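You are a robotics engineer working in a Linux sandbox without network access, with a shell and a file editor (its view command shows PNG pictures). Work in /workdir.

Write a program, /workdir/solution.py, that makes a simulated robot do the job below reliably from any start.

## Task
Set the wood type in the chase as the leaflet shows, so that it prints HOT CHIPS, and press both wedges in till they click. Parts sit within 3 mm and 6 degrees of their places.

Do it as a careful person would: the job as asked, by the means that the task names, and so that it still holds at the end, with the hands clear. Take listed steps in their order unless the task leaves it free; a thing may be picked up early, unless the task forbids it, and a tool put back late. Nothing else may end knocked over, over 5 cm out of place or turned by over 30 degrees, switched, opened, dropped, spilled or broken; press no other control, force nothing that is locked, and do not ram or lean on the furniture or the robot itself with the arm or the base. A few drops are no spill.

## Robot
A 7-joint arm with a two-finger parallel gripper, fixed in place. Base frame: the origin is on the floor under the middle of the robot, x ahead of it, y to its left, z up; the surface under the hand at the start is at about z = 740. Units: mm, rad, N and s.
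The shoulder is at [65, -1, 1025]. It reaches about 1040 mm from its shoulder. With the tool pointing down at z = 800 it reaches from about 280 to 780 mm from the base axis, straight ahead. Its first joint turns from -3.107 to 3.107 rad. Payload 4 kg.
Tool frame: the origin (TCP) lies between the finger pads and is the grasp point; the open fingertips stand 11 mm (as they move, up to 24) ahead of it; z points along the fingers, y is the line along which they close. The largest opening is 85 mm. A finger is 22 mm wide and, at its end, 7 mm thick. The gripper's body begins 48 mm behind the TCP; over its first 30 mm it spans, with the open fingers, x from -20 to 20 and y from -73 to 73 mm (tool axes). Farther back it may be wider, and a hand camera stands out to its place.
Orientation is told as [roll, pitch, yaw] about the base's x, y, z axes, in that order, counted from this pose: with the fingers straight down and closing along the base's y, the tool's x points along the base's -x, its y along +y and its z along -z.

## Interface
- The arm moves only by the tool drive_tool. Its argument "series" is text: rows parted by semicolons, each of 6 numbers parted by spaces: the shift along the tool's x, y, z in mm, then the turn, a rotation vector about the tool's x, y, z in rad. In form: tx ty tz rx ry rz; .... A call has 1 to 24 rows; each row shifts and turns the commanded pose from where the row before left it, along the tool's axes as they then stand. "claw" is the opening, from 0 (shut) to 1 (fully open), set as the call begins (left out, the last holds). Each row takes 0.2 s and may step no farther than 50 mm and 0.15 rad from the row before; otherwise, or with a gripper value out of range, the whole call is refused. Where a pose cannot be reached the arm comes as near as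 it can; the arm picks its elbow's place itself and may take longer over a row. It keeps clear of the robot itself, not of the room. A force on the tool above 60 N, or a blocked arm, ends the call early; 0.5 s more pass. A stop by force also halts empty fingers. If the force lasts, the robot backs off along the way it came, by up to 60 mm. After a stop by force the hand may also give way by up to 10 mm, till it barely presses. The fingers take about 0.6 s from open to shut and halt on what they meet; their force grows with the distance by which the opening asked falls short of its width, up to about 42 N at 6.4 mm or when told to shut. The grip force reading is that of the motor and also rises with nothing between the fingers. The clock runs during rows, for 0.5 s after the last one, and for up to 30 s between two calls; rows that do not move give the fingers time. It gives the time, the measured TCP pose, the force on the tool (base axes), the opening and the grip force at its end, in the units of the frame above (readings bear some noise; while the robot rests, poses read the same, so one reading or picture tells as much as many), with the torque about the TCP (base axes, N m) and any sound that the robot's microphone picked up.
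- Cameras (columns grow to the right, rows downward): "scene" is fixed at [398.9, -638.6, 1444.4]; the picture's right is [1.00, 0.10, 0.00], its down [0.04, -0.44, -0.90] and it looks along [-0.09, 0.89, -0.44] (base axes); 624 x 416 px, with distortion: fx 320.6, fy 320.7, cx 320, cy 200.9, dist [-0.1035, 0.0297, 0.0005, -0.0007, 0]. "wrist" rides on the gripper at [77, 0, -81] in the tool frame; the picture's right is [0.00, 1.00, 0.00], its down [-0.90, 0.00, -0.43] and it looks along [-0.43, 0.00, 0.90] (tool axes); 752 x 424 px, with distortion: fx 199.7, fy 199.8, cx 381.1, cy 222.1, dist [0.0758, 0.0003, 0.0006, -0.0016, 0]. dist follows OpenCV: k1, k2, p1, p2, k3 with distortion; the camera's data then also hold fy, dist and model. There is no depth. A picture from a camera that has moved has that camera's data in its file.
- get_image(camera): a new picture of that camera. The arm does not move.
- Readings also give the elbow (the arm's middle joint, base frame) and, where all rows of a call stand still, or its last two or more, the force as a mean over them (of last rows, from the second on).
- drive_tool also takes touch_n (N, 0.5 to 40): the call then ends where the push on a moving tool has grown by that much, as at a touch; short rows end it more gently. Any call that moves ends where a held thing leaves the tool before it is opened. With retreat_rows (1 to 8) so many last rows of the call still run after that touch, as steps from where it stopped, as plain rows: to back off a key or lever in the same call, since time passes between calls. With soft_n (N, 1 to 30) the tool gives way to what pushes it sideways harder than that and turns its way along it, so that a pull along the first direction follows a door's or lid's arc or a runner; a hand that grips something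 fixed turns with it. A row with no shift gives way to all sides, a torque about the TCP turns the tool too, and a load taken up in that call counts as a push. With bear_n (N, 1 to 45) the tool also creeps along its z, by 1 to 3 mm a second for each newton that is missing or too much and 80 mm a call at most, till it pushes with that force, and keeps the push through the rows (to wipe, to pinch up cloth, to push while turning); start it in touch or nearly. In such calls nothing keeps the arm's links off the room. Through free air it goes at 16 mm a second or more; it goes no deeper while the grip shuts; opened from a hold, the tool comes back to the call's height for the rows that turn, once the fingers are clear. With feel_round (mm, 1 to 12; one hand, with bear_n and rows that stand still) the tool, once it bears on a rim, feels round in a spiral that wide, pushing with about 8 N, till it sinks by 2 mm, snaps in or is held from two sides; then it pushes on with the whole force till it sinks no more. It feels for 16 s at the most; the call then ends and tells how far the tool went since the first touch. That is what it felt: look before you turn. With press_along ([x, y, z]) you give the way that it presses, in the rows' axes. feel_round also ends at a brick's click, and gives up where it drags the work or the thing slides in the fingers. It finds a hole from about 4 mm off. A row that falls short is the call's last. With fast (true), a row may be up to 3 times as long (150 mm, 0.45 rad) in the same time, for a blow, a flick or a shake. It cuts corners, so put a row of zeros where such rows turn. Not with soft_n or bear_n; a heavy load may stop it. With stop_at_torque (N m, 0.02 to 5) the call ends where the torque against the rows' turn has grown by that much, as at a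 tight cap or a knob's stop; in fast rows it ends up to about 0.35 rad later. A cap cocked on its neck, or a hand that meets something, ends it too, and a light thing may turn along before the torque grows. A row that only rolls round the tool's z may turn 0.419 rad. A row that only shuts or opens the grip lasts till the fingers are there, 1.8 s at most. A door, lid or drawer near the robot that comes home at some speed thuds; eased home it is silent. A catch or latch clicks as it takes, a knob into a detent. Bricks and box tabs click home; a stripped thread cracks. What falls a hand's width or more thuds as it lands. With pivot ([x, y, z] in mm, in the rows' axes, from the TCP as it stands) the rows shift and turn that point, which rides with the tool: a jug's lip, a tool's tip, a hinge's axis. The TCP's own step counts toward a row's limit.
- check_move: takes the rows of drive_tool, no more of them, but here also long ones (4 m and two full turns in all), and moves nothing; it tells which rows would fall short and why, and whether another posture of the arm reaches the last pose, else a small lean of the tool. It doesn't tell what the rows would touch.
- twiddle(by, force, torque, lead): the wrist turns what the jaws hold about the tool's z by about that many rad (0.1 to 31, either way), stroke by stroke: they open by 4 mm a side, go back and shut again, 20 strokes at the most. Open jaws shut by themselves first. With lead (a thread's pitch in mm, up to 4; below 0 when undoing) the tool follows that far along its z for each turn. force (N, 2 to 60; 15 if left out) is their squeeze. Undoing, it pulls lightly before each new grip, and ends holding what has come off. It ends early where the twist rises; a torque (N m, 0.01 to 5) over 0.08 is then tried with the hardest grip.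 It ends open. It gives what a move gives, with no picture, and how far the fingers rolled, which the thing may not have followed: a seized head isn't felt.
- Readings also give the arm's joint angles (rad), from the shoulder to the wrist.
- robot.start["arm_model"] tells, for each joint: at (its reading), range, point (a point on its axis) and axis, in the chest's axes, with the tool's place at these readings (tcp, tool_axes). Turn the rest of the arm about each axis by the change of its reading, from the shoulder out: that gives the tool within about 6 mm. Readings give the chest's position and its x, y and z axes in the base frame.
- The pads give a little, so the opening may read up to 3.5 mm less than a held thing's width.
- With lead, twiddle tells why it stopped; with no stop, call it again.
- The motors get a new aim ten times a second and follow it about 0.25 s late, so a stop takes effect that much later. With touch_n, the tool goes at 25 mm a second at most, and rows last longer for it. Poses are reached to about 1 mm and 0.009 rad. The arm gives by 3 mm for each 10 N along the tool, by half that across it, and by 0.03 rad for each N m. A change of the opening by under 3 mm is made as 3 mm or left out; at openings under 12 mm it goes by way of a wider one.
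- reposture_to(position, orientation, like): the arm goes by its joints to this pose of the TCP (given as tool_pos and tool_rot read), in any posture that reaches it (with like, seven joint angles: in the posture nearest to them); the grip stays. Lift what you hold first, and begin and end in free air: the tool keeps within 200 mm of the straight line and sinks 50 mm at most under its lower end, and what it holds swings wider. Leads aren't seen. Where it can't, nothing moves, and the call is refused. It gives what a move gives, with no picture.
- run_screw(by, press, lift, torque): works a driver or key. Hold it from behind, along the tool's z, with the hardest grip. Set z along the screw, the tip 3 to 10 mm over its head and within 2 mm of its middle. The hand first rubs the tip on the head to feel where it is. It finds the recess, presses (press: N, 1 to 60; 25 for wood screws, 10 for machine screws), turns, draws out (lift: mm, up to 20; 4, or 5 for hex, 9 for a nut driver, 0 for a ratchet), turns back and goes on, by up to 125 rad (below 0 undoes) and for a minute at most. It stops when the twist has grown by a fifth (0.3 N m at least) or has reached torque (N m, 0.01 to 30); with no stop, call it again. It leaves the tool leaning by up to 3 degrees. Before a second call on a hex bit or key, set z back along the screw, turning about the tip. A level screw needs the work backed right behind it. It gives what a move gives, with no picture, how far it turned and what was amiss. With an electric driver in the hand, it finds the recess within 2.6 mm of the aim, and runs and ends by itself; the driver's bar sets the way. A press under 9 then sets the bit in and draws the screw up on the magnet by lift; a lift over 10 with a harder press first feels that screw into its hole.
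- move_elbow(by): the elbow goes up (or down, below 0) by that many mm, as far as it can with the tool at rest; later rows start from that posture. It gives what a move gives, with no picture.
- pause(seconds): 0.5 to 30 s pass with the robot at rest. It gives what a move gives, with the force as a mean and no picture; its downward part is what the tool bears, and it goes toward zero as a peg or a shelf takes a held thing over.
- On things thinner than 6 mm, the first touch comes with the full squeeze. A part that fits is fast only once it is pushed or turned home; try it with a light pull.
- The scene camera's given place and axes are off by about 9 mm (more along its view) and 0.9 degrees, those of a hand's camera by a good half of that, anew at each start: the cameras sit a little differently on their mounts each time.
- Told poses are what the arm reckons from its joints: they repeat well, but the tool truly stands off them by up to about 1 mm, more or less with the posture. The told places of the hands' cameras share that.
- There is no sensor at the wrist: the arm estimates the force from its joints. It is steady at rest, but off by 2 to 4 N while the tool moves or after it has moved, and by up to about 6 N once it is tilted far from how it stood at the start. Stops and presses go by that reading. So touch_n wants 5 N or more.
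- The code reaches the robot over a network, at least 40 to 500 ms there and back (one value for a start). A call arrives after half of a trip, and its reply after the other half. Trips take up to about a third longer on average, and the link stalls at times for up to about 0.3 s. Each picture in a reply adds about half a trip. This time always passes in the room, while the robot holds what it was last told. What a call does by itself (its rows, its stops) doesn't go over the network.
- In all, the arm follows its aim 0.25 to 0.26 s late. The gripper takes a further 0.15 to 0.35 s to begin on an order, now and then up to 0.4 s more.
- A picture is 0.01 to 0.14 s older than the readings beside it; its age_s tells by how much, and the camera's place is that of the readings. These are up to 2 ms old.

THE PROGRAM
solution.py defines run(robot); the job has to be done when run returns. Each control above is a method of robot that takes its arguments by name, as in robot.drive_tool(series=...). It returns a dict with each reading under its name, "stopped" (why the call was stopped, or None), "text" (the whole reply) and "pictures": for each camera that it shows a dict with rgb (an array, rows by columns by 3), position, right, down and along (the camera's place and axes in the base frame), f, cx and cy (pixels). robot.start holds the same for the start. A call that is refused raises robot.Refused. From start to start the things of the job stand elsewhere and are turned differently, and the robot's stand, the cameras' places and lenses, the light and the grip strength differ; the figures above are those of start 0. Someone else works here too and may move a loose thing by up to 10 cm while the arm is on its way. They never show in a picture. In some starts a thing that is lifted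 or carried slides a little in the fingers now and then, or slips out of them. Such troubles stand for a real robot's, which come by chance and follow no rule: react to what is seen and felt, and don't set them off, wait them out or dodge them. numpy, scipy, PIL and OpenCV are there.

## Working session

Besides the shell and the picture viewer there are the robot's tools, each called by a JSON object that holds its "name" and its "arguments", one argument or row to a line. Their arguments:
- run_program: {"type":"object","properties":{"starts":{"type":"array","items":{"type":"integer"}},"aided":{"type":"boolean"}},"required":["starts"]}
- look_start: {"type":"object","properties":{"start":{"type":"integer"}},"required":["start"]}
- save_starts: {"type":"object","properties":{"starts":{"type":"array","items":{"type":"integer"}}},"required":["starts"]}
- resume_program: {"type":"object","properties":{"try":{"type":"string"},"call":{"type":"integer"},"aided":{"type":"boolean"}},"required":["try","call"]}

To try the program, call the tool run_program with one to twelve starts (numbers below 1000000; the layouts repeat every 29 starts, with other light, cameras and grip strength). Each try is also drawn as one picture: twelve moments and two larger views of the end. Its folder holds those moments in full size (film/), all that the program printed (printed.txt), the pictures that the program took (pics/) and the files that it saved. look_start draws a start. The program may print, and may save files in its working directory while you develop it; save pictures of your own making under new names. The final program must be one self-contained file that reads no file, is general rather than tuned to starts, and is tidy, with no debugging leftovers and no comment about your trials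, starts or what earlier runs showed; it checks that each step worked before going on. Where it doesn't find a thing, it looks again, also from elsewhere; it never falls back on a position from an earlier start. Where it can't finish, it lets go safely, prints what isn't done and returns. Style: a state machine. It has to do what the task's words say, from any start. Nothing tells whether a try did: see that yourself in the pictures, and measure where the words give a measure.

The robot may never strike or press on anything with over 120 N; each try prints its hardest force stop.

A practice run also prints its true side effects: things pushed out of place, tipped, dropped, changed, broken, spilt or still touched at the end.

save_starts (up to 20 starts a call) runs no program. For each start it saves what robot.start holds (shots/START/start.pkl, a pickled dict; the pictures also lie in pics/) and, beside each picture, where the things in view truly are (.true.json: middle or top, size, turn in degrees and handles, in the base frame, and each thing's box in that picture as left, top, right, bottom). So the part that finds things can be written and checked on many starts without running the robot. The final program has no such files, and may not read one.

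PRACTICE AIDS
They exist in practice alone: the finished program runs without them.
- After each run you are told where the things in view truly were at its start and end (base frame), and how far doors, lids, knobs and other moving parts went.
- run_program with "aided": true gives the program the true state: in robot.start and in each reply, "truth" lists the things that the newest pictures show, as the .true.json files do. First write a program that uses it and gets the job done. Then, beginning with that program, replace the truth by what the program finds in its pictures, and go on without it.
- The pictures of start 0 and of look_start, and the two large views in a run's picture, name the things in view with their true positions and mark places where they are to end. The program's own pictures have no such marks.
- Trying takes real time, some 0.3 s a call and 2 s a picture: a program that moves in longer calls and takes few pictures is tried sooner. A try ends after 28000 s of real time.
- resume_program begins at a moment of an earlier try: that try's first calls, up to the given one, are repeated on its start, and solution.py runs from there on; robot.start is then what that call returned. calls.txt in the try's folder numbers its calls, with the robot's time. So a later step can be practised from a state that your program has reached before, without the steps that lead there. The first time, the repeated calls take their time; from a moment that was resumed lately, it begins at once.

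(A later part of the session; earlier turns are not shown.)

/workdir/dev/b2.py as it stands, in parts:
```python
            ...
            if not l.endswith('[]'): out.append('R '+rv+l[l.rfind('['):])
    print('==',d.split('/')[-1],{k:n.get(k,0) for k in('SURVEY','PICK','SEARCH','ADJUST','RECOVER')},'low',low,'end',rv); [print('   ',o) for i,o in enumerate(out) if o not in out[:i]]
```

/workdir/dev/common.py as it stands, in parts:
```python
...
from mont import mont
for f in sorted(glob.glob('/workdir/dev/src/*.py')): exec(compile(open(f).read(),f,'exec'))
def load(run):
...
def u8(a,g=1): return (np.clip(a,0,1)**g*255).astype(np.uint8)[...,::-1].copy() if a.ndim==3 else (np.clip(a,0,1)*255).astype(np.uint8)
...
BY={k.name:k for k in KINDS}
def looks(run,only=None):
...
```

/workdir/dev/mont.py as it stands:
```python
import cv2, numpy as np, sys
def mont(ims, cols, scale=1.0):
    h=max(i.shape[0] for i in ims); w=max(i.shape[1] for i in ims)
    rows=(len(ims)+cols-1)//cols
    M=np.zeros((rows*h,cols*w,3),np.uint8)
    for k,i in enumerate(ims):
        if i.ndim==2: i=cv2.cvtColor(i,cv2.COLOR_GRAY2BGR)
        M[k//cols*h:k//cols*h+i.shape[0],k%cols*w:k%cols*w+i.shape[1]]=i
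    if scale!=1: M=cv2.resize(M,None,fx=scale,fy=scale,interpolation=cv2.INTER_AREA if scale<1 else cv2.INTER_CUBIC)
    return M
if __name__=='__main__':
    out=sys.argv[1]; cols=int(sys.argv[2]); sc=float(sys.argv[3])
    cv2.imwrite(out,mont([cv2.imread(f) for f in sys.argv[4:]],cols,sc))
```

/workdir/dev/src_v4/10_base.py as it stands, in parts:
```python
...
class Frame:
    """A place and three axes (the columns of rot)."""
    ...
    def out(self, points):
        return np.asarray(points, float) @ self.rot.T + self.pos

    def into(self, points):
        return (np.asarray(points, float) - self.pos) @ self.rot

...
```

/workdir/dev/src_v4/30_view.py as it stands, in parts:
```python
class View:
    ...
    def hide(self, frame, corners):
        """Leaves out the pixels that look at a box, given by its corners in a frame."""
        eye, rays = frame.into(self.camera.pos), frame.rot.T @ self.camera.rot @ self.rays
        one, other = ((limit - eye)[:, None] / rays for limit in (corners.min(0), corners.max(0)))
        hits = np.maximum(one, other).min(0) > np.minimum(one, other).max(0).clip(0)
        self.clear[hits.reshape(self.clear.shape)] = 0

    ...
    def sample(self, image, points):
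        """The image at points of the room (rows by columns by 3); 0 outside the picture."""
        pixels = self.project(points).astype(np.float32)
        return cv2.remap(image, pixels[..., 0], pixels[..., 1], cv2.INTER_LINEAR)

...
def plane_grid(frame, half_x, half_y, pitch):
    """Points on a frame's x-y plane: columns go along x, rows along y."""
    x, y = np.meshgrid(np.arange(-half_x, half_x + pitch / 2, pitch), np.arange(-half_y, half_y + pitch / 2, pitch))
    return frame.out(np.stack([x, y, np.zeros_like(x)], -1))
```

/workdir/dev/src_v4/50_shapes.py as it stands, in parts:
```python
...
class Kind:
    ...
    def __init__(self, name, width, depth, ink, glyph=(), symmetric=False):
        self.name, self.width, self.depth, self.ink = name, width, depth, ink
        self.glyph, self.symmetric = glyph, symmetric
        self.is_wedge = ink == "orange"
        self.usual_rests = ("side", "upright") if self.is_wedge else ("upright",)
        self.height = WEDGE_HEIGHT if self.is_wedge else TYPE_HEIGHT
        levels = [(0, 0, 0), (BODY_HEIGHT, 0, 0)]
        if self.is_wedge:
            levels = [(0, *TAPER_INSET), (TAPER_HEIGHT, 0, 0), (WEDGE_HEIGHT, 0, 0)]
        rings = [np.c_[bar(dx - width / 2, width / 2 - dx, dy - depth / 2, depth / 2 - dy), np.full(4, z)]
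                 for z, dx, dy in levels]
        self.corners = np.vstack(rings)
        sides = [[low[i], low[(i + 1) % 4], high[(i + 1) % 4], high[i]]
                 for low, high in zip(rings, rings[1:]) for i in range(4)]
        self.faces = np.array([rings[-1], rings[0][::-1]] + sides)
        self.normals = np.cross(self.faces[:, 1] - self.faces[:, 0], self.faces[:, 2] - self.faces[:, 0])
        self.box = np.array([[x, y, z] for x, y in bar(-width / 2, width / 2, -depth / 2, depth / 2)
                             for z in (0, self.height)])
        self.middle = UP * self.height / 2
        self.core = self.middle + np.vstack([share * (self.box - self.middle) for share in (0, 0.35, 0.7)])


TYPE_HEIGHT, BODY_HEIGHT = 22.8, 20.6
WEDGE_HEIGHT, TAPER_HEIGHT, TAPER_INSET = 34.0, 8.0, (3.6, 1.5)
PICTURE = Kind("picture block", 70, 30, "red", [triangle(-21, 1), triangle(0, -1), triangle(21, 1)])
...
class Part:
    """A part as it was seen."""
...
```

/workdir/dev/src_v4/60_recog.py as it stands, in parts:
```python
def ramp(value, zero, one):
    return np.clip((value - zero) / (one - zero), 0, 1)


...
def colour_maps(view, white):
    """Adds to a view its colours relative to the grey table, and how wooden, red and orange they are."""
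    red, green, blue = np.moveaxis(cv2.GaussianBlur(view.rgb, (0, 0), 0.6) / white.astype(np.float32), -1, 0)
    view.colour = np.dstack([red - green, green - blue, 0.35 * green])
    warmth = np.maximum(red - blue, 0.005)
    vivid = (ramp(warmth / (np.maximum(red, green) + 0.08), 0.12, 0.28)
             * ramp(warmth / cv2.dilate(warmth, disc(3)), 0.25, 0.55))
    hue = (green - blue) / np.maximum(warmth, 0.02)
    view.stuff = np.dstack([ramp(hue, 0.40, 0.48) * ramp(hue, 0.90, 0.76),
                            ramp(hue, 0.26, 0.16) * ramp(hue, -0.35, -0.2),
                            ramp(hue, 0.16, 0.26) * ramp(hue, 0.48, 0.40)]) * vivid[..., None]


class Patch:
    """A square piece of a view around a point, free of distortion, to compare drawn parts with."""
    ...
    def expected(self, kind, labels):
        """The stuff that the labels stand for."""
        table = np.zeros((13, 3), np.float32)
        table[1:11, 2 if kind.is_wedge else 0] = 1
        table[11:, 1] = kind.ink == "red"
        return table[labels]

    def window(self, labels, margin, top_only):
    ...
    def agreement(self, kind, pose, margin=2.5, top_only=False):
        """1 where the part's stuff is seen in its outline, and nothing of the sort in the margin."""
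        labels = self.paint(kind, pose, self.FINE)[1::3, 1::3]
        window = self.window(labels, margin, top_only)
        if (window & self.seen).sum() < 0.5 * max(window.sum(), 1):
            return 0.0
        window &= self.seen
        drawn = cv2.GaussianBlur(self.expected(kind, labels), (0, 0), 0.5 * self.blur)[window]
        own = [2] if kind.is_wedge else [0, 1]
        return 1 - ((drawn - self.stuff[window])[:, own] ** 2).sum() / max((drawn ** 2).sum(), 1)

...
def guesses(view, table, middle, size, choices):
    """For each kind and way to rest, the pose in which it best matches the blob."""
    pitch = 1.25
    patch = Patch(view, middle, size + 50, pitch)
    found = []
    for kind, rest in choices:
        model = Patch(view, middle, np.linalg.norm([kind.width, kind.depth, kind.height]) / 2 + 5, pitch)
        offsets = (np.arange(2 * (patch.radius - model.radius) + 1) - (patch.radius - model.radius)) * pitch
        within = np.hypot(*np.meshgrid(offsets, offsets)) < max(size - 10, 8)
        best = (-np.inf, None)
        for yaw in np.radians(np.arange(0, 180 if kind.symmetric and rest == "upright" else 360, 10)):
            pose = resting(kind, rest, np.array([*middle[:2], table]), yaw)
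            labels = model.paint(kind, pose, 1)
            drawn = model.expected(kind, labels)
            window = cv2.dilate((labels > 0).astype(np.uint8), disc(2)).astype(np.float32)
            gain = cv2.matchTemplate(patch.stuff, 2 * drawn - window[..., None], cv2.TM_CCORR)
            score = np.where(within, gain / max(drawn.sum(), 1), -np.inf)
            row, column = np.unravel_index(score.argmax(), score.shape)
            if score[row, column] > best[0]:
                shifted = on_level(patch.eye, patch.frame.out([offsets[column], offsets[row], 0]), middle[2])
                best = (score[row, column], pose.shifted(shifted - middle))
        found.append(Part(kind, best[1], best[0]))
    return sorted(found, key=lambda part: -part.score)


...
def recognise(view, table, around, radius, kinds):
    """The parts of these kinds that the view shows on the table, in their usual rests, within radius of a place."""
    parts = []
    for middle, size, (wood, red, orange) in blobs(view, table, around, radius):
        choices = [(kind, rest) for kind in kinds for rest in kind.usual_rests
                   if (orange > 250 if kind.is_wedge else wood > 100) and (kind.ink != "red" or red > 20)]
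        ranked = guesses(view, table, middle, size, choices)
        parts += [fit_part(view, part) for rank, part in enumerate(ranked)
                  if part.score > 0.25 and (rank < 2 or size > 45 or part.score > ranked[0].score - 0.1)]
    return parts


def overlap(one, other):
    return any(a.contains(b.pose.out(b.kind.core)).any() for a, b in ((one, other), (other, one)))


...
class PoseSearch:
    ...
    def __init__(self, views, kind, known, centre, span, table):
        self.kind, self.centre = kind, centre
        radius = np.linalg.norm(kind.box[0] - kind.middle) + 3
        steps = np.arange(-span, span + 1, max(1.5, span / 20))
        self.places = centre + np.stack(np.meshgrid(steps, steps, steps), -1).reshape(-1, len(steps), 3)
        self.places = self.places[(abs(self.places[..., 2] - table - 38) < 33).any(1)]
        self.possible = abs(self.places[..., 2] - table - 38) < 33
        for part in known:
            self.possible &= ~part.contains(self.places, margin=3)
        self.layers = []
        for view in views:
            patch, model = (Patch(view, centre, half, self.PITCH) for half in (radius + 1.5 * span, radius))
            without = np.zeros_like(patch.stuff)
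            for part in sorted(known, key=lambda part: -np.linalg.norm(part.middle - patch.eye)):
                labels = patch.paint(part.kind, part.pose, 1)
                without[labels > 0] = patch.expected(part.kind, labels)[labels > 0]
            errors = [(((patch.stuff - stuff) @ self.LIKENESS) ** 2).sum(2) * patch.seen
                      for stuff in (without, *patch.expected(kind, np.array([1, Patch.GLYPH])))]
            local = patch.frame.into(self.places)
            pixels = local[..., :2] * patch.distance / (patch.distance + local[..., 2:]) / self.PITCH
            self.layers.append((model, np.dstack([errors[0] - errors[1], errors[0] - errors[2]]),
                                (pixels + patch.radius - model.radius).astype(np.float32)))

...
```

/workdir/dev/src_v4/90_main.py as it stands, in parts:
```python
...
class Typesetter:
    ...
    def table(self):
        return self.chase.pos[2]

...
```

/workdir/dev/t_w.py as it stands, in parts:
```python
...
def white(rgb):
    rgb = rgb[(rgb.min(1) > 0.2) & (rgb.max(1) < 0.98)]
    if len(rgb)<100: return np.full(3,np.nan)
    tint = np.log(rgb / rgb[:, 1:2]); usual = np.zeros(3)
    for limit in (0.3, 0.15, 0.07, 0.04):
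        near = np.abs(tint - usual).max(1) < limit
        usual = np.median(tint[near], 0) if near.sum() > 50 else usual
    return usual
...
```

{"name": "run_program", "arguments": {
  "starts": [3026,4002,4006,4007,4011,4015,4018,4020,4022,4023,4024,4025]
}}

```text
start 3026: the program ran to its end; ended at 584 s after 356 calls; force stops 0; side effects: none; picture: runs/023_start3026/film.png
truly, at the start (base frame, mm): chip picture block middle [242.0, 407.0, 752.0], turned 164.0 degrees; small letter t block middle [502.0, 273.0, 752.0], turned -38.0 degrees; small letter o block middle [241.0, 836.0, 752.0], turned 90.0 degrees; small letter h block middle [253.0, 653.0, 752.0], turned 50.0 degrees; large letter s block middle [215.0, 512.0, 752.0], turned 67.0 degrees; large letter p block middle [142.0, 451.0, 752.0], turned 162.0 degrees; large letter i block middle [339.0, 293.0, 752.0], turned 167.0 degrees; large letter h block middle [475.0, 509.0, 752.0], turned -133.0 degrees; large letter c block middle [640.0, 364.0, 752.0], turned -139.0 degrees; short wedge middle [96.0, 519.0, 748.0], turned 19.0 degrees; long wedge middle [138.0, 604.0, 748.0], turned -58.0 degrees; tube lid middle [-52.0, 641.0, 748.0], turned -45.0 degrees; tube lid middle [10.0, 704.0, 748.0], turned -45.0 degrees; fake chip stack middle [-108.0, 698.0, 758.0], turned -45.0 degrees; tube lid middle [73.0, 766.0, 748.0], turned -45.0 degrees; fake chip stack middle [-46.0, 760.0, 758.0], turned -45.0 degrees
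truly, at the end (base frame, mm): chip picture block middle [349.0, 544.0, 760.0], turned -46.0 degrees; small letter t block middle [382.0, 510.0, 760.0], turned -45.0 degrees; small letter o block middle [400.0, 492.0, 760.0], turned -45.0 degrees; small letter h block middle [420.0, 473.0, 760.0], turned 135.0 degrees; large letter s block middle [298.0, 521.0, 760.0], turned 135.0 degrees; large letter p block middle [319.0, 500.0, 760.0], turned -45.0 degrees; large letter i block middle [337.0, 483.0, 760.0], turned 135.0 degrees; large letter h block middle [356.0, 463.0, 760.0], turned -45.0 degrees; large letter c block middle [381.0, 438.0, 760.0], turned -45.0 degrees; short wedge middle [435.0, 457.0, 765.0], turned -45.0 degrees; long wedge middle [398.0, 420.0, 765.0], turned -45.0 degrees; title type leaflet middle [530.0, 672.0, 873.0], turned -46.0 degrees; proof card middle [708.0, 433.0, 741.0], turned -52.0 degrees; tube lid middle [10.0, 704.0, 748.0], turned -45.0 degrees; tube lid middle [73.0, 766.0, 748.0], turned -45.0 degrees
The type is set and both wedges have clicked.

start 4002: the program ran to its end; ended at 701 s after 354 calls; force stops 0; side effects: none; picture: runs/023_start4002/film.png
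truly, at the start (base frame, mm): chip picture block middle [189.0, 695.0, 752.0], turned -146.0 degrees; small letter t block middle [114.0, 488.0, 752.0], turned -116.0 degrees; small letter o block middle [237.0, 602.0, 752.0], turned -65.0 degrees; small letter h block middle [91.0, 685.0, 752.0], turned 35.0 degrees; large letter s block middle [375.0, 268.0, 752.0], turned -146.0 degrees; large letter p block middle [172.0, 511.0, 752.0], turned -125.0 degrees; large letter i block middle [605.0, 394.0, 752.0], turned 144.0 degrees; large letter h block middle [292.0, 664.0, 752.0], turned 11.0 degrees; large letter c block middle [320.0, 312.0, 752.0], turned -112.0 degrees; short wedge middle [280.0, 419.0, 748.0], turned 149.0 degrees; long wedge middle [131.0, 591.0, 748.0], turned -80.0 degrees
truly, at the end (base frame, mm): chip picture block middle [349.0, 544.0, 760.0], turned -45.0 degrees; small letter t block middle [382.0, 510.0, 760.0], turned -45.0 degrees; small letter o block middle [400.0, 492.0, 760.0], turned -45.0 degrees; small letter h block middle [420.0, 473.0, 760.0], turned -45.0 degrees; large letter s block middle [298.0, 522.0, 760.0], turned 135.0 degrees; large letter p block middle [319.0, 500.0, 760.0], turned -45.0 degrees; large letter i block middle [336.0, 483.0, 760.0], turned 135.0 degrees; large letter h block middle [356.0, 464.0, 760.0], turned -45.0 degrees; large letter c block middle [381.0, 438.0, 760.0], turned -45.0 degrees; short wedge middle [435.0, 457.0, 765.0], turned -45.0 degrees; long wedge middle [398.0, 420.0, 765.0], turned -45.0 degrees; title type leaflet middle [503.0, 683.0, 873.0], turned -46.0 degrees; proof card middle [709.0, 433.0, 741.0], turned -52.0 degrees; tube lid middle [11.0, 704.0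, 748.0], turned -45.0 degrees; tube lid middle [73.0, 766.0, 748.0], turned -45.0 degrees
The type is set and both wedges have clicked.

start 4006: the program ran to its end; ended at 778 s after 387 calls; force stops 0; side effects: none; picture: runs/023_start4006/film.png
truly, at the start (base frame, mm): chip picture block middle [138.0, 533.0, 752.0], turned -154.0 degrees; small letter t block middle [249.0, 442.0, 752.0], turned 1.0 degrees; small letter o block middle [204.0, 703.0, 752.0], turned -8.0 degrees; small letter h block middle [50.0, 680.0, 752.0], turned -92.0 degrees; large letter s block middle [284.0, 350.0, 752.0], turned -32.0 degrees; large letter p block middle [75.0, 611.0, 752.0], turned 65.0 degrees; large letter i block middle [449.0, 246.0, 752.0], turned -57.0 degrees; large letter h block middle [197.0, 487.0, 752.0], turned 29.0 degrees; large letter c block middle [406.0, 326.0, 752.0], turned -93.0 degrees; short wedge middle [55.0, 537.0, 748.0], turned 115.0 degrees; long wedge middle [527.0, 418.0, 748.0], turned -118.0 degrees
truly, at the end (base frame, mm): chip picture block middle [313.0, 579.0, 760.0], turned -45.0 degrees; small letter t block middle [347.0, 546.0, 760.0], turned -45.0 degrees; small letter o block middle [365.0, 528.0, 760.0], turned -45.0 degrees; small letter h block middle [384.0, 508.0, 760.0], turned -45.0 degrees; large letter s block middle [262.0, 556.0, 760.0], turned -45.0 degrees; large letter p block middle [283.0, 535.0, 760.0], turned -45.0 degrees; large letter i block middle [301.0, 517.0, 760.0], turned -45.0 degrees; large letter h block middle [320.0, 498.0, 760.0], turned -45.0 degrees; large letter c block middle [345.0, 474.0, 760.0], turned -45.0 degrees; short wedge middle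 [400.0, 493.0, 765.0], turned 135.0 degrees; long wedge middle [363.0, 456.0, 765.0], turned -45.0 degrees; title type leaflet middle [455.0, 757.0, 873.0], turned -36.0 degrees; proof card middle [673.0, 468.0, 741.0], turned -52.0 degrees; tube lid middle [-25.0, 739.0, 748.0], turned -45.0 degrees; tube lid middle [37.0, 801.0, 748.0], turned -45.0 degrees
SET_DOWN: the arm was stopped on its way (stopped in row 13: the held thing left the tool; the commanded pose is now the measured one)
The type is set and both wedges have clicked.

start 4007: the program ran to its end; ended at 981 s after 517 calls; force stops 0; side effects: none; picture: runs/023_start4007/film.png
truly, at the start (base frame, mm): chip picture block middle [243.0, 448.0, 752.0], turned -73.0 degrees; small letter t block middle [307.0, 692.0, 752.0], turned -29.0 degrees; small letter o block middle [102.0, 627.0, 752.0], turned -170.0 degrees; small letter h block middle [113.0, 537.0, 752.0], turned -70.0 degrees; large letter s block middle [555.0, 407.0, 752.0], turned -98.0 degrees; large letter p block middle [235.0, 600.0, 752.0], turned -22.0 degrees; large letter i block middle [617.0, 346.0, 752.0], turned 128.0 degrees; large letter h block middle [372.0, 296.0, 752.0], turned -114.0 degrees; large letter c block middle [501.0, 288.0, 752.0], turned -25.0 degrees; short wedge middle [180.0, 370.0, 748.0], turned -117.0 degrees; long wedge middle [374.0, 193.0, 748.0], turned -119.0 degrees
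truly, at the end (base frame, mm): chip picture block middle [349.0, 544.0, 760.0], turned -45.0 degrees; small letter t block middle [382.0, 511.0, 760.0], turned -45.0 degrees; small letter o block middle [400.0, 493.0, 760.0], turned 135.0 degrees; small letter h block middle [420.0, 473.0, 760.0], turned -45.0 degrees; large letter s block middle [298.0, 521.0, 760.0], turned -45.0 degrees; large letter p block middle [319.0, 500.0, 760.0], turned -45.0 degrees; large letter i block middle [337.0, 482.0, 760.0], turned 135.0 degrees; large letter h block middle [356.0, 463.0, 760.0], turned -45.0 degrees; large letter c block middle [381.0, 437.0, 760.0], turned -45.0 degrees; short wedge middle [435.0, 457.0, 765.0], turned 135.0 degrees; long wedge middle [398.0, 420.0, 765.0], turned -45.0 degrees; title type leaflet middle [510.0, 720.0, 873.0], turned -51.0 degrees; proof card middle [709.0, 433.0, 741.0], turned -52.0 degrees; tube lid middle [11.0, 704.0, 748.0], turned -45.0 degrees; tube lid middle [73.0, 766.0, 748.0], turned -45.0 degrees
SET_DOWN: the arm was stopped on its way (stopped in row 3: the held thing left the tool; the commanded pose is now the measured one)
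INSERT: the arm was stopped on its way (stopped in row 7: the held thing left the tool; the commanded pose is now the measured one)
INSERT: the arm was stopped on its way (stopped in row 1: the held thing left the tool; the commanded pose is now the measured one)
The type is set and both wedges have clicked.

start 4011: the program ran to its end; ended at 662 s after 363 calls; force stops 0; side effects: none; picture: runs/023_start4011/film.png
truly, at the start (base frame, mm): chip picture block middle [105.0, 422.0, 752.0], turned -133.0 degrees; small letter t block middle [581.0, 234.0, 752.0], turned 4.0 degrees; small letter o block middle [372.0, 562.0, 752.0], turned 79.0 degrees; small letter h block middle [297.0, 242.0, 752.0], turned -78.0 degrees; large letter s block middle [453.0, 98.0, 752.0], turned -111.0 degrees; large letter p block middle [169.0, 342.0, 752.0], turned 119.0 degrees; large letter i block middle [542.0, 131.0, 752.0], turned -154.0 degrees; large letter h block middle [492.0, 435.0, 752.0], turned -59.0 degrees; large letter c block middle [472.0, 201.0, 752.0], turned 113.0 degrees; short wedge middle [271.0, 355.0, 748.0], turned -33.0 degrees; long wedge middle [551.0, 362.0, 748.0], turned -147.0 degrees; proof card middle [744.0, 327.0, 741.0], turned -52.0 degrees
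truly, at the end (base frame, mm): chip picture block middle [384.0, 438.0, 760.0], turned -45.0 degrees; small letter t block middle [417.0, 405.0, 760.0], turned -45.0 degrees; small letter o block middle [435.0, 387.0, 760.0], turned 135.0 degrees; small letter h block middle [455.0, 367.0, 760.0], turned -45.0 degrees; large letter s block middle [333.0, 415.0, 760.0], turned -45.0 degrees; large letter p block middle [354.0, 394.0, 760.0], turned -45.0 degrees; large letter i block middle [372.0, 377.0, 760.0], turned 135.0 degrees; large letter h block middle [391.0, 358.0, 760.0], turned -45.0 degrees; large letter c block middle [417.0, 332.0, 760.0], turned -45.0 degrees; short wedge middle [470.0, 351.0, 765.0], turned -45.0 degrees; long wedge middle [434.0, 314.0, 765.0], turned -45.0 degrees; title type leaflet middle [578.0, 589.0, 873.0], turned -51.0 degrees; proof card middle [744.0, 327.0, 741.0], turned -52.0 degrees; tube lid middle [46.0, 598.0, 748.0], turned -45.0 degrees; tube lid middle [108.0, 660.0, 748.0], turned -45.0 degrees
The type is set and both wedges have clicked.

start 4015: the program ran to its end; ended at 843 s after 439 calls; force stops 0; side effects: none; picture: runs/023_start4015/film.png
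truly, at the start (base frame, mm): chip picture block middle [264.0, 542.0, 752.0], turned -178.0 degrees; small letter t block middle [577.0, 569.0, 752.0], turned 69.0 degrees; small letter o block middle [467.0, 648.0, 752.0], turned 76.0 degrees; small letter h block middle [413.0, 403.0, 752.0], turned -80.0 degrees; large letter s block middle [683.0, 288.0, 752.0], turned 31.0 degrees; large letter p block middle [330.0, 480.0, 752.0], turned -84.0 degrees; large letter i block middle [523.0, 312.0, 752.0], turned -7.0 degrees; large letter h block middle [318.0, 666.0, 752.0], turned 49.0 degrees; large letter c block middle [653.0, 386.0, 752.0], turned -13.0 degrees; short wedge middle [388.0, 588.0, 748.0], turned -77.0 degrees; long wedge middle [575.0, 171.0, 748.0], turned 91.0 degrees
truly, at the end (base frame, mm): chip picture block middle [490.0, 544.0, 760.0], turned -45.0 degrees; small letter t block middle [524.0, 510.0, 760.0], turned -45.0 degrees; small letter o block middle [542.0, 492.0, 760.0], turned 135.0 degrees; small letter h block middle [561.0, 473.0, 760.0], turned -45.0 degrees; large letter s block middle [439.0, 521.0, 760.0], turned -45.0 degrees; large letter p block middle [461.0, 500.0, 760.0], turned -45.0 degrees; large letter i block middle [479.0, 482.0, 760.0], turned -45.0 degrees; large letter h block middle [498.0, 463.0, 760.0], turned 135.0 degrees; large letter c block middle [522.0, 438.0, 760.0], turned -45.0 degrees; short wedge middle [577.0, 457.0, 765.0], turned -45.0 degrees; long wedge middle [540.0, 420.0, 765.0], turned -45.0 degrees; title type leaflet middle [636.0, 728.0, 873.0], turned -41.0 degrees; proof card middle [850.0, 433.0, 741.0], turned -52.0 degrees; tube lid middle [152.0, 704.0, 748.0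], turned -45.0 degrees; tube lid middle [214.0, 766.0, 748.0], turned -45.0 degrees
INSERT: the arm was stopped on its way (stopped in row 3: the held thing left the tool; the commanded pose is now the measured one)
The type is set and both wedges have clicked.

start 4018: the program ran to its end; ended at 777 s after 376 calls; force stops 0; side effects: none; picture: runs/023_start4018/film.png
truly, at the start (base frame, mm): chip picture block middle [683.0, 307.0, 752.0], turned -150.0 degrees; small letter t block middle [571.0, 261.0, 752.0], turned -123.0 degrees; small letter o block middle [282.0, 366.0, 752.0], turned 87.0 degrees; small letter h block middle [317.0, 456.0, 752.0], turned 141.0 degrees; large letter s block middle [458.0, 244.0, 752.0], turned -93.0 degrees; large letter p block middle [279.0, 543.0, 752.0], turned -77.0 degrees; large letter i block middle [368.0, 313.0, 752.0], turned 170.0 degrees; large letter h block middle [196.0, 608.0, 752.0], turned 70.0 degrees; large letter c block middle [579.0, 334.0, 752.0], turned -124.0 degrees; short wedge middle [408.0, 286.0, 748.0], turned 112.0 degrees; long wedge middle [605.0, 206.0, 748.0], turned -14.0 degrees
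truly, at the end (base frame, mm): chip picture block middle [455.0, 509.0, 760.0], turned -45.0 degrees; small letter t block middle [488.0, 475.0, 760.0], turned -45.0 degrees; small letter o block middle [505.0, 457.0, 760.0], turned 135.0 degrees; small letter h block middle [525.0, 438.0, 760.0], turned 135.0 degrees; large letter s block middle [403.0, 486.0, 760.0], turned -45.0 degrees; large letter p block middle [424.0, 465.0, 760.0], turned -45.0 degrees; large letter i block middle [442.0, 447.0, 760.0], turned 135.0 degrees; large letter h block middle [462.0, 428.0, 760.0], turned 135.0 degrees; large letter c block middle [487.0, 403.0, 760.0], turned -45.0 degrees; short wedge middle [541.0, 422.0, 765.0], turned -45.0 degrees; long wedge middle [504.0, 385.0, 765.0], turned -45.0 degrees; title type leaflet middle [587.0, 645.0, 873.0], turned -42.0 degrees; tube lid middle [117.0, 668.0, 748.0], turned -45.0 degrees; tube lid middle [179.0, 730.0, 748.0], turned -45.0 degrees
PICK: the picture block is not in the grip as it should be
The type is set and both wedges have clicked.

start 4020: the program ran to its end; ended at 698 s after 405 calls; force stops 0; side effects: none; picture: runs/023_start4020/film.png
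truly, at the start (base frame, mm): chip picture block middle [453.0, 211.0, 752.0], turned -94.0 degrees; small letter t block middle [350.0, 325.0, 752.0], turned 149.0 degrees; small letter o block middle [408.0, 541.0, 752.0], turned -31.0 degrees; small letter h block middle [596.0, 267.0, 752.0], turned -59.0 degrees; large letter s block middle [675.0, 365.0, 752.0], turned 86.0 degrees; large letter p block middle [203.0, 450.0, 752.0], turned 20.0 degrees; large letter i block middle [695.0, 282.0, 752.0], turned 139.0 degrees; large letter h block middle [281.0, 377.0, 752.0], turned 169.0 degrees; large letter c block middle [772.0, 274.0, 752.0], turned -177.0 degrees; short wedge middle [319.0, 586.0, 748.0], turned 89.0 degrees; long wedge middle [624.0, 71.0, 748.0], turned -52.0 degrees
truly, at the end (base frame, mm): chip picture block middle [491.0, 473.0, 760.0], turned -44.0 degrees; small letter t block middle [524.0, 439.0, 760.0], turned -45.0 degrees; small letter o block middle [542.0, 422.0, 760.0], turned -45.0 degrees; small letter h block middle [561.0, 402.0, 760.0], turned -45.0 degrees; large letter s block middle [439.0, 451.0, 760.0], turned -45.0 degrees; large letter p block middle [461.0, 429.0, 760.0], turned -45.0 degrees; large letter i block middle [479.0, 411.0, 760.0], turned 135.0 degrees; large letter h block middle [498.0, 392.0, 760.0], turned 135.0 degrees; large letter c block middle [522.0, 368.0, 760.0], turned -45.0 degrees; short wedge middle [577.0, 387.0, 765.0], turned -45.0 degrees; long wedge middle [540.0, 350.0, 765.0], turned -45.0 degrees; title type leaflet middle [630.0, 640.0, 873.0], turned -51.0 degrees; proof card middle [850.0, 362.0, 741.0], turned -52.0 degrees; tube lid middle [152.0, 633.0, 748.0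], turned -45.0 degrees; tube lid middle [214.0, 695.0, 748.0], turned -45.0 degrees
The type is set and both wedges have clicked.

start 4022: the program ran to its end; ended at 577 s after 343 calls; force stops 0; side effects: none; picture: runs/023_start4022/film.png
truly, at the start (base frame, mm): chip picture block middle [461.0, 541.0, 752.0], turned -33.0 degrees; small letter t block middle [431.0, 279.0, 752.0], turned 141.0 degrees; small letter o block middle [106.0, 530.0, 752.0], turned -86.0 degrees; small letter h block middle [177.0, 375.0, 752.0], turned 86.0 degrees; large letter s block middle [556.0, 288.0, 752.0], turned -124.0 degrees; large letter p block middle [312.0, 610.0, 752.0], turned 101.0 degrees; large letter i block middle [617.0, 349.0, 752.0], turned -2.0 degrees; large letter h block middle [231.0, 691.0, 752.0], turned 69.0 degrees; large letter c block middle [515.0, 224.0, 752.0], turned 156.0 degrees; short wedge middle [191.0, 530.0, 748.0], turned 3.0 degrees; long wedge middle [228.0, 445.0, 748.0], turned -23.0 degrees
truly, at the end (base frame, mm): chip picture block middle [384.0, 509.0, 760.0], turned -45.0 degrees; small letter t block middle [417.0, 475.0, 760.0], turned -45.0 degrees; small letter o block middle [435.0, 458.0, 760.0], turned -45.0 degrees; small letter h block middle [455.0, 438.0, 760.0], turned 135.0 degrees; large letter s block middle [333.0, 486.0, 760.0], turned -45.0 degrees; large letter p block middle [354.0, 464.0, 760.0], turned -45.0 degrees; large letter i block middle [372.0, 447.0, 760.0], turned -45.0 degrees; large letter h block middle [392.0, 428.0, 760.0], turned -45.0 degrees; large letter c block middle [416.0, 403.0, 760.0], turned -45.0 degrees; short wedge middle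 [470.0, 422.0, 765.0], turned -45.0 degrees; long wedge middle [434.0, 385.0, 765.0], turned -45.0 degrees; title type leaflet middle [572.0, 657.0, 873.0], turned -39.0 degrees; proof card middle [744.0, 398.0, 741.0], turned -52.0 degrees; tube lid middle [46.0, 668.0, 748.0], turned -45.0 degrees; tube lid middle [108.0, 730.0, 748.0], turned -45.0 degrees
The type is set and both wedges have clicked.

start 4023: the program ran to its end; ended at 1281 s after 601 calls; force stops 0; side effects: none; picture: runs/023_start4023/film.png
truly, at the start (base frame, mm): chip picture block middle [436.0, 618.0, 752.0], turned -12.0 degrees; small letter t block middle [337.0, 422.0, 752.0], turned -108.0 degrees; small letter o block middle [155.0, 551.0, 752.0], turned -32.0 degrees; small letter h block middle [345.0, 645.0, 752.0], turned -63.0 degrees; large letter s block middle [452.0, 288.0, 752.0], turned 151.0 degrees; large letter p block middle [281.0, 713.0, 752.0], turned -155.0 degrees; large letter i block middle [609.0, 380.0, 752.0], turned 154.0 degrees; large letter h block middle [264.0, 640.0, 752.0], turned -150.0 degrees; large letter c block middle [550.0, 229.0, 752.0], turned 79.0 degrees; short wedge middle [365.0, 347.0, 748.0], turned 134.0 degrees; long wedge middle [234.0, 552.0, 748.0], turned 44.0 degrees; tube lid middle [54.0, 606.0, 748.0], turned -45.0 degrees; tube lid middle [117.0, 668.0, 748.0], turned -45.0 degrees; fake chip stack middle [-2.0, 663.0, 758.0], turned -45.0 degrees; fake chip stack middle [60.0, 725.0, 758.0], turned -45.0 degrees; ballast weight middle [-55.0, 716.0, 765.0], turned -45.0 degrees
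truly, at the end (base frame, mm): chip picture block middle [455.0, 509.0, 760.0], turned -45.0 degrees; small letter t block middle [488.0, 475.0, 760.0], turned -45.0 degrees; small letter o block middle [506.0, 458.0, 760.0], turned -45.0 degrees; small letter h block middle [525.0, 439.0, 760.0], turned -45.0 degrees; large letter s block middle [404.0, 486.0, 760.0], turned 135.0 degrees; large letter p block middle [425.0, 465.0, 760.0], turned -45.0 degrees; large letter i block middle [442.0, 448.0, 760.0], turned 135.0 degrees; large letter h block middle [462.0, 428.0, 760.0], turned -45.0 degrees; large letter c block middle [487.0, 403.0, 760.0], turned -45.0 degrees; short wedge middle [541.0, 422.0, 765.0], turned -45.0 degrees; long wedge middle [504.0, 385.0, 765.0], turned -45.0 degrees; title type leaflet middle [648.0, 629.0, 873.0], turned -46.0 degrees; proof card middle [815.0, 398.0, 741.0], turned -52.0 degrees; tube lid middle [117.0, 668.0, 748.0], turned -45.0 degrees; tube lid middle [179.0, 730.0, 748.0], turned -45.0 degrees
INSERT: the arm was stopped on its way (stopped in row 3: the held thing left the tool; the commanded pose is now the measured one)
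INSERT: the arm was stopped on its way (stopped in row 1: the held thing left the tool; the commanded pose is now the measured one)
The type is set and both wedges have clicked.

start 4024: the program ran to its end; ended at 576 s after 357 calls; force stops 0; side effects: none; picture: runs/023_start4024/film.png
truly, at the start (base frame, mm): chip picture block middle [323.0, 359.0, 752.0], turned 32.0 degrees; small letter t block middle [356.0, 272.0, 752.0], turned 122.0 degrees; small letter o block middle [267.0, 466.0, 752.0], turned 36.0 degrees; small letter h block middle [162.0, 558.0, 752.0], turned 148.0 degrees; large letter s block middle [427.0, 348.0, 752.0], turned -97.0 degrees; large letter p block middle [192.0, 678.0, 752.0], turned -162.0 degrees; large letter i block middle [609.0, 280.0, 752.0], turned -25.0 degrees; large letter h block middle [232.0, 528.0, 752.0], turned -106.0 degrees; large letter c block middle [190.0, 434.0, 752.0], turned -140.0 degrees; short wedge middle [114.0, 631.0, 748.0], turned 59.0 degrees; long wedge middle [401.0, 664.0, 748.0], turned -4.0 degrees; tube lid middle [-16.0, 677.0, 748.0], turned -45.0 degrees; fake chip stack middle [-73.0, 733.0, 758.0], turned -45.0 degrees; tube lid middle [46.0, 739.0, 748.0], turned -45.0 degrees; ballast weight middle [-126.0, 786.0, 765.0], turned -45.0 degrees; fake chip stack middle [-11.0, 795.0, 758.0], turned -45.0 degrees
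truly, at the end (base frame, mm): chip picture block middle [384.0, 579.0, 760.0], turned -45.0 degrees; small letter t block middle [417.0, 546.0, 760.0], turned -45.0 degrees; small letter o block middle [435.0, 528.0, 760.0], turned -45.0 degrees; small letter h block middle [454.0, 508.0, 760.0], turned 135.0 degrees; large letter s block middle [333.0, 556.0, 760.0], turned -45.0 degrees; large letter p block middle [354.0, 535.0, 760.0], turned -46.0 degrees; large letter i block middle [373.0, 517.0, 760.0], turned -45.0 degrees; large letter h block middle [392.0, 498.0, 760.0], turned -45.0 degrees; large letter c block middle [417.0, 473.0, 760.0], turned -45.0 degrees; short wedge middle [470.0, 493.0, 765.0], turned 135.0 degrees; long wedge middle [434.0, 456.0, 765.0], turned -45.0 degrees; title type leaflet middle [579.0, 710.0, 873.0], turned -50.0 degrees; tube lid middle [46.0, 739.0, 748.0], turned -45.0 degrees; tube lid middle [108.0, 801.0, 748.0], turned -45.0 degrees
The type is set and both wedges have clicked.

start 4025: the program ran to its end; ended at 547 s after 340 calls; force stops 0; side effects: none; picture: runs/023_start4025/film.png
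truly, at the start (base frame, mm): chip picture block middle [322.0, 250.0, 752.0], turned 140.0 degrees; small letter t block middle [481.0, 46.0, 752.0], turned -116.0 degrees; small letter o block middle [223.0, 568.0, 752.0], turned 112.0 degrees; small letter h block middle [303.0, 187.0, 752.0], turned -122.0 degrees; large letter s block middle [555.0, 323.0, 752.0], turned -136.0 degrees; large letter p block middle [392.0, 532.0, 752.0], turned -2.0 degrees; large letter i block middle [646.0, 277.0, 752.0], turned 138.0 degrees; large letter h block middle [249.0, 650.0, 752.0], turned -85.0 degrees; large letter c block middle [436.0, 132.0, 752.0], turned -19.0 degrees; short wedge middle [501.0, 204.0, 748.0], turned -70.0 degrees; long wedge middle [110.0, 482.0, 748.0], turned -163.0 degrees
truly, at the end (base frame, mm): chip picture block middle [384.0, 438.0, 760.0], turned -45.0 degrees; small letter t block middle [417.0, 405.0, 760.0], turned -45.0 degrees; small letter o block middle [435.0, 387.0, 760.0], turned 135.0 degrees; small letter h block middle [455.0, 367.0, 760.0], turned -45.0 degrees; large letter s block middle [333.0, 416.0, 760.0], turned 135.0 degrees; large letter p block middle [355.0, 394.0, 760.0], turned -45.0 degrees; large letter i block middle [372.0, 376.0, 760.0], turned 135.0 degrees; large letter h block middle [392.0, 356.0, 760.0], turned -45.0 degrees; large letter c block middle [416.0, 332.0, 760.0], turned -45.0 degrees; short wedge middle [470.0, 351.0, 765.0], turned -45.0 degrees; long wedge middle [434.0, 314.0, 765.0], turned -45.0 degrees; title type leaflet middle [564.0, 595.0, 873.0], turned -39.0 degrees; proof card middle [744.0, 327.0, 741.0], turned -52.0 degrees; tube lid middle [46.0, 598.0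, 748.0], turned -45.0 degrees; tube lid middle [108.0, 660.0, 748.0], turned -45.0 degrees
The type is set and both wedges have clicked.
```

```bash
cd /workdir; grep -h "^ chase" runs/023*/log.txt | awk '{printf "%s ", $4}'; echo; python3 dev/b2.py 023 | cut -c1-150 | sed "s/'SURVEY'/SV/;s/'PICK'/P/;s/'SEARCH'/S/;s/'ADJUST'/A/;s/'RECOVER'/R/" | grep -v "held thing left"; grep -v "^  [0-9]* t" runs/023_start4023/log.txt | grep -E "^ plan|^ found|^TROUBLE|^SURVEY" | grep -v "upright insert" | cut -c1-110 | head -50
```

```text
739.8 739.9 739.5 739.8 739.9 740.2 739.9 739.9 739.8 739.8 740. 740. 
== 023_start3026 {SV: 1, P: 15, S: 0, A: 0, R: 0} low 0.82 end -0.7 -0.7 -0.6 -0.2 -0.9 -0.7 -1.2 -1.1 -1.0 -0.5 -0.8
== 023_start4002 {SV: 1, P: 15, S: 0, A: 0, R: 0} low 0.86 end -0.4 -0.5 -0.4 -0.5 -0.8 -0.5 -0.8 -1.2 -1.3 -0.9 -0.6
== 023_start4006 {SV: 1, P: 17, S: 1, A: 1, R: 1} low 0.9 end -0.3 -0.7 0.1 0.0 -0.7 -0.2 -0.9 0.1 -0.4 -0.9 -0.5
== 023_start4007 {SV: 1, P: 23, S: 7, A: 2, R: 3} low 0.88 end -0.5 -0.9 -1.0 0.2 -0.5 -0.5 -0.3 -0.7 -0.8 0.2 -0.6
== 023_start4011 {SV: 1, P: 17, S: 0, A: 3, R: 0} low 0.87 end -0.4 -0.7 -0.9 0.4 -0.4 -0.2 -0.9 -1.3 -1.3 0.5 -0.4
== 023_start4015 {SV: 1, P: 19, S: 2, A: 0, R: 1} low 0.86 end -0.2 0.2 0.6 0.3 -0.5 0.2 0.1 -0.1 -0.3 -0.3 -0.5
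== 023_start4018 {SV: 1, P: 16, S: 0, A: 0, R: 1} low 0.89 end -0.5 -1.0 -1.0 -0.9 -0.6 -0.5 -1.2 -1.1 -1.0 -0.6 -0.6
    the picture block is not in the grip as it should be
== 023_start4020 {SV: 1, P: 19, S: 0, A: 3, R: 0} low 0.87 end 0.5 0.5 0.4 0.4 -0.3 -0.2 -0.3 0.4 0.1 0.2 -0.3
== 023_start4022 {SV: 1, P: 15, S: 0, A: 1, R: 0} low 0.87 end -0.1 -0.5 -0.6 0.4 -0.4 0.2 -0.3 0.3 -0.0 -0.3 -0.3
== 023_start4023 {SV: 2, P: 20, S: 13, A: 0, R: 2} low 0.71 end 0.0 -0.6 -0.8 -1.0 -0.6 -0.1 -0.8 -1.0 -1.2 0.4 -0.6
     found short wedge side [0,-139,8] tilt 109 yaw 27 sc 0.71  ->CHOOSE
     found large H end [-86,-108,70] tilt 83 yaw -158 sc 0.00  ->CHOOSE
== 023_start4024 {SV: 1, P: 16, S: 0, A: 2, R: 0} low 0.83 end -0.4 -0.7 -0.5 -0.8 -0.7 -0.3 -0.2 0.6 -0.0 0.2 -0.6
== 023_start4025 {SV: 1, P: 15, S: 0, A: 2, R: 0} low 0.89 end -0.2 -0.5 -0.6 -0.3 -0.3 -0.2 0.3 0.1 0.3 0.5 -0.2
SURVEY None
 plan picture block upright shift pitch 0.15r0.00m20 score 0.93 [-138.5   94.2   11.4] room 8.0
 found short wedge side [2,-148,8] tilt 90 yaw -104 sc 0.79  ->CHOOSE
 found short wedge side [2,-148,8] tilt 91 yaw -138 sc 0.96  ->CHOOSE
 found short wedge side [4,-148,8] tilt 101 yaw -10 sc 0.77  ->CHOOSE
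 plan short wedge side shift pitch 0r0.03m15 score 0.77 [   3.6 -147.8    7.7] room 8.0
 found short wedge side [0,-139,8] tilt 109 yaw 27 sc 0.71  ->CHOOSE
 plan short wedge side shift pitch 0r-0.13m12 score 0.71 [   0.4 -139.3    8.3] room 8.0
 found short wedge other side [-7,-141,8] tilt 89 yaw 157 sc 0.74  ->CHOOSE
 plan short wedge other side tip pitch 0.85 score 0.74 [  -6.8 -141.4    8. ] room 8.0
 plan large P upright shift pitch -0.3r0.00m20 score 0.92 [-315.5   51.8   11.4] room 8.0
TROUBLE the arm was stopped on its way (stopped in row 3: the held thing left the tool; the commanded pose is 
 found large H end [-236,-99,5] tilt 75 yaw -7 sc 0.73  ->SEARCH
 found large H end [-86,-108,70] tilt 83 yaw -158 sc 0.00  ->CHOOSE
SURVEY large H
TROUBLE the arm was stopped on its way (stopped in row 1: the held thing left the tool; the commanded pose is 
 found large H upright [-232,-44,11] tilt 1 yaw 126 sc 0.93  ->SEARCH
 found large H upright [-232,-44,11] tilt 1 yaw 126 sc 0.90  ->CHOOSE
 plan long wedge side shift pitch 0r0.00m20 score 0.99 [-234.8  -95.7    8. ] room 8.0
 found long wedge side [-0,-139,8] tilt 90 yaw -40 sc 0.85  ->CHOOSE
 found long wedge other side [-0,-139,8] tilt 90 yaw 125 sc 0.98  ->CHOOSE
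 found long wedge other side [-0,-139,8] tilt 91 yaw 147 sc 0.77  ->CHOOSE
 found long wedge other side [-0,-139,8] tilt 90 yaw 70 sc 0.91  ->CHOOSE
 plan long wedge other side tip pitch 0.95 score 0.91 [  -0.2 -138.7    8. ] room 8.0
```

```bash
cd /workdir/dev; cat > t_s3.py <<'E'
from common import *
V,T=looks('023_start4023',lambda s:s['kind'] in('short wedge',) and s['state'] in('locate','search'))
print([(v.n,v.state[0]) for v in V],np.log(V[0].white).round(2)); A=[];B=[]
for v in V[:10]:
    p=Patch(v,v.chase.out([2,-148,8]),40,.55); rgb=v.sample(v.rgb,p.grid); A.append(u8(rgb)); B.append(u8(p.stuff[...,[1,2,0]]))
    c=rgb[p.radius-6:p.radius+6,p.radius-6:p.radius+6].reshape(-1,3).mean(0); w=c/v.white; print(v.n,(c*255).round(),round((w[1]-w[2])/(w[0]-w[2]),2),end=' | ')
cv2.imwrite('/tmp/a.png',np.vstack([np.hstack(A),np.hstack(B)]))
E
python3 t_s3.py
```

```text
[(166, 'l'), (170, 's'), (173, 's'), (176, 's'), (181, 'l'), (185, 's'), (188, 's'), (191, 's'), (196, 'l'), (200, 's'), (203, 's'), (206, 's'), (224, 's'), (227, 's'), (230, 's'), (247, 's'), (250, 's'), (253, 's'), (271, 'l')] [-0.05  0.   -0.01]
166 [255. 213. 149.] 0.54 | 170 [232. 117.  39.] 0.38 | 173 [255. 198. 144.] 0.44 | 176 [255. 167.  84.] 0.45 | 181 [255. 205. 143.] 0.5 | 185 [240. 120.  40.] 0.38 | 188 [255. 194. 141.] 0.41 | 191 [255. 152.  76.] 0.4 | 196 [254. 210. 147.] 0.52 | 200 [255. 135.  46.] 0.4 | 
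```

View /tmp/a.png

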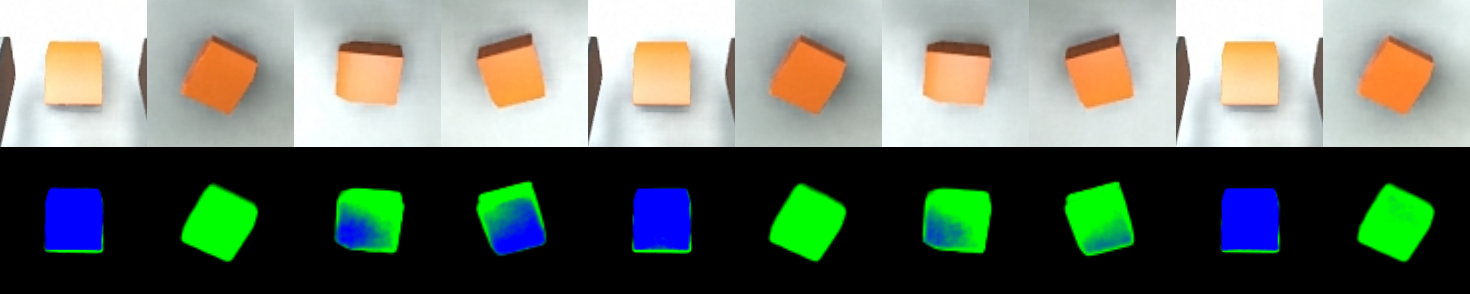

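```bash
cd /workdir; python3 - <<'E'
p='dev/src/60_recog.py'; s=open(p).read()
def rep(a,b):
    global s
    assert s.count(a)==1,(a,s.count(a)); s=s.replace(a,b)
rep('''    """Adds to a view its colours relative to the grey table, and how wooden, red and orange they are."""
    red, green, blue = np.moveaxis(cv2.GaussianBlur(view.rgb, (0, 0), 0.6) / white.astype(np.float32), -1, 0)
''','''    """Adds to a view its colours relative to the grey table, and their stuff: wood, red ink, orange or glare.

    Glare is a warm colour with its red clipped, in which wood and orange look alike."""
    smooth = cv2.GaussianBlur(view.rgb, (0, 0), 0.6)
    red, green, blue = np.moveaxis(smooth / white.astype(np.float32), -1, 0)
''')
rep('''    view.stuff = np.dstack([ramp(hue, 0.40, 0.48) * ramp(hue, 0.90, 0.76),
                            ramp(hue, 0.26, 0.16) * ramp(hue, -0.35, -0.2),
                            ramp(hue, 0.16, 0.26) * ramp(hue, 0.48, 0.40)]) * vivid[..., None]
''','''    clipped = ramp(smooth[..., 0], 0.94, 0.99)
    view.stuff = np.dstack([ramp(hue, 0.40, 0.48) * ramp(hue, 0.90, 0.76) * (1 - clipped),
                            ramp(hue, 0.26, 0.16) * ramp(hue, -0.35, -0.2),
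                            ramp(hue, 0.16, 0.26) * ramp(hue, 0.48, 0.40),
                            ramp(hue, 0.40, 0.48) * clipped]) * vivid[..., None]
''')
rep('''        table[1:11, 2 if kind.is_wedge else 0] = 1
        table[11:, 1] = kind.ink == "red"
        return table[labels]
''','''        table[1:11] = kind.stuff
        table[11:, 1] = kind.ink == "red"
        return table[labels]

    def observed(self, expected):
        """The stuff that is seen. Glare counts as orange where that is expected, else as wood."""
        return self.stuff[..., :3] + self.stuff[..., 3:] * np.where(expected[..., 2:] > 0, ORANGE, WOOD)
''')
rep('((drawn - self.stuff[window])[:, own] ** 2)','((drawn - self.observed(kind.stuff)[window])[:, own] ** 2)')
rep('cv2.matchTemplate(patch.stuff, 2 * drawn','cv2.matchTemplate(seen, 2 * drawn')
rep('''        best = (-np.inf, None)
        for yaw in np.radians(np.arange(0, 180 if''','''        seen, best = patch.observed(kind.stuff), (-np.inf, None)
        for yaw in np.radians(np.arange(0, 180 if''')
rep('for middle, size, (wood, red, orange) in blobs','for middle, size, (wood, red, orange, glare) in blobs')
rep('''if (orange > 250 if kind.is_wedge else wood > 100) and (kind.ink != "red" or red > 20)]''','''if (orange + glare > 250 if kind.is_wedge else wood + glare > 100)
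                   and (kind.ink != "red" or red > 20)]''')
rep('without = np.zeros_like(patch.stuff)','without = np.zeros_like(patch.colour)')
rep('(((patch.stuff - stuff) @ self.LIKENESS)','(((patch.observed(stuff) - stuff) @ self.LIKENESS)')
open(p,'w').write(s)
p='dev/src/50_shapes.py'; s=open(p).read()
rep('''        self.usual_rests =''','''        self.stuff = ORANGE if self.is_wedge else WOOD
        self.usual_rests =''')
rep('TYPE_HEIGHT, BODY_HEIGHT = 22.8, 20.6\n','WOOD, ORANGE = np.array([[1, 0, 0], [0, 0, 1]], np.float32)\nTYPE_HEIGHT, BODY_HEIGHT = 22.8, 20.6\n')
open(p,'w').write(s)
E
cd dev; sed "s#/workdir/dev/src/#/workdir/dev/src_v4/#" common.py > common_old.py; cat > t_g.py <<'E'
import sys,importlib,multiprocessing as mp,glob,numpy as np
N=importlib.import_module('common'); O=importlib.import_module('common_old')
def one(M,v):
    known={n:M.Part(M.BY[n],M.Frame(p,r),sc) for n,p,r,sc in v.s['known']}; w=known.get(v.s['kind'])
    if not w: return None
    v.hide(v.leaflet*M.SHEET,M.SHEET_CORNERS); kinds=[]
    for k in M.KINDS:
        p=known.get(k.name)
        if p and (abs(v.chase.into(p.middle)[:2])<M.PLATE_HALF).all(): v.hide(p.pose,k.box)
        else: kinds.append(k)
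    R=[q for q in M.recognise(v,v.chase.pos[2],w.middle,30,kinds) if M.overlap(q,w)]
    a=max([q for q in R if q.kind is w.kind],key=lambda q:q.score,default=None); b=max([q.score for q in R if q.kind is not w.kind],default=0)
    return (round(float(a.score),2) if a else 0, round(float(b),2), a and a.middle)
def work(d):
    run=d.split('/')[-1]; f=lambda s:s['state']=='locate'; out=[]
    for vn,vo in zip(N.looks(run,f)[0],O.looks(run,f)[0]):
        k=[x for x in vn.s['known'] if x[0]==vn.s['kind']]
        if not k: continue
        g=vn.sample(vn.stuff,N.plane_grid(N.Frame([*k[0][1][:2],757]),20,20,1)); gl=g[...,3].sum()/max(g.sum(),1)
        if gl>.1: out.append((run[-4:],vn.n,vn.s['kind'],round(float(gl),2),one(O,vo),one(N,vn)))
    return out
R=[r for o in mp.Pool(2).map(work,sorted(glob.glob('../runs/02[013]*')),1) for r in o]; print(len(R))
for r in R:
    if abs(r[4][0]-r[5][0])>.03 or r[5][0]-r[5][1]<.08 or r[5][0]<.75: print(*r[:4],'old',r[4][:2],'new',r[5][:2])
E
timeout 560 python3 t_g.py | head -45
```

```text
19
1030 346 long wedge 0.54 old (0.79, 0.0) new (0.99, 0.0)
1030 357 long wedge 0.13 old (0.97, 0.0) new (1.0, 0.0)
3018 146 short wedge 0.15 old (0.95, 0.0) new (0.98, 0.0)
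3018 350 long wedge 0.14 old (0.97, 0.0) new (1.0, 0.0)
3022 300 long wedge 0.27 old (0.93, 0.0) new (0.99, 0.0)
4007 480 long wedge 0.28 old (0.91, 0.0) new (0.99, 0.0)
4015 199 short wedge 0.25 old (0.92, 0.0) new (0.98, 0.0)
4015 214 short wedge 0.23 old (0.92, 0.0) new (0.99, 0.0)
4023 166 short wedge 0.91 old (0, 0.54) new (0.96, 0.0)
4023 181 short wedge 0.89 old (0, 0.54) new (0.96, 0.0)
4023 196 short wedge 0.89 old (0, 0.53) new (0.95, 0.0)
4023 507 long wedge 0.81 old (0, 0.0) new (0.96, 0.0)
4023 522 long wedge 0.67 old (0.78, 0.0) new (0.98, 0.0)
4023 537 long wedge 0.83 old (0, 0.0) new (0.96, 0.0)
4023 552 long wedge 0.5 old (0.88, 0.0) new (0.98, 0.0)
4025 303 long wedge 0.31 old (0.9, 0.0) new (1.0, 0.0)
```

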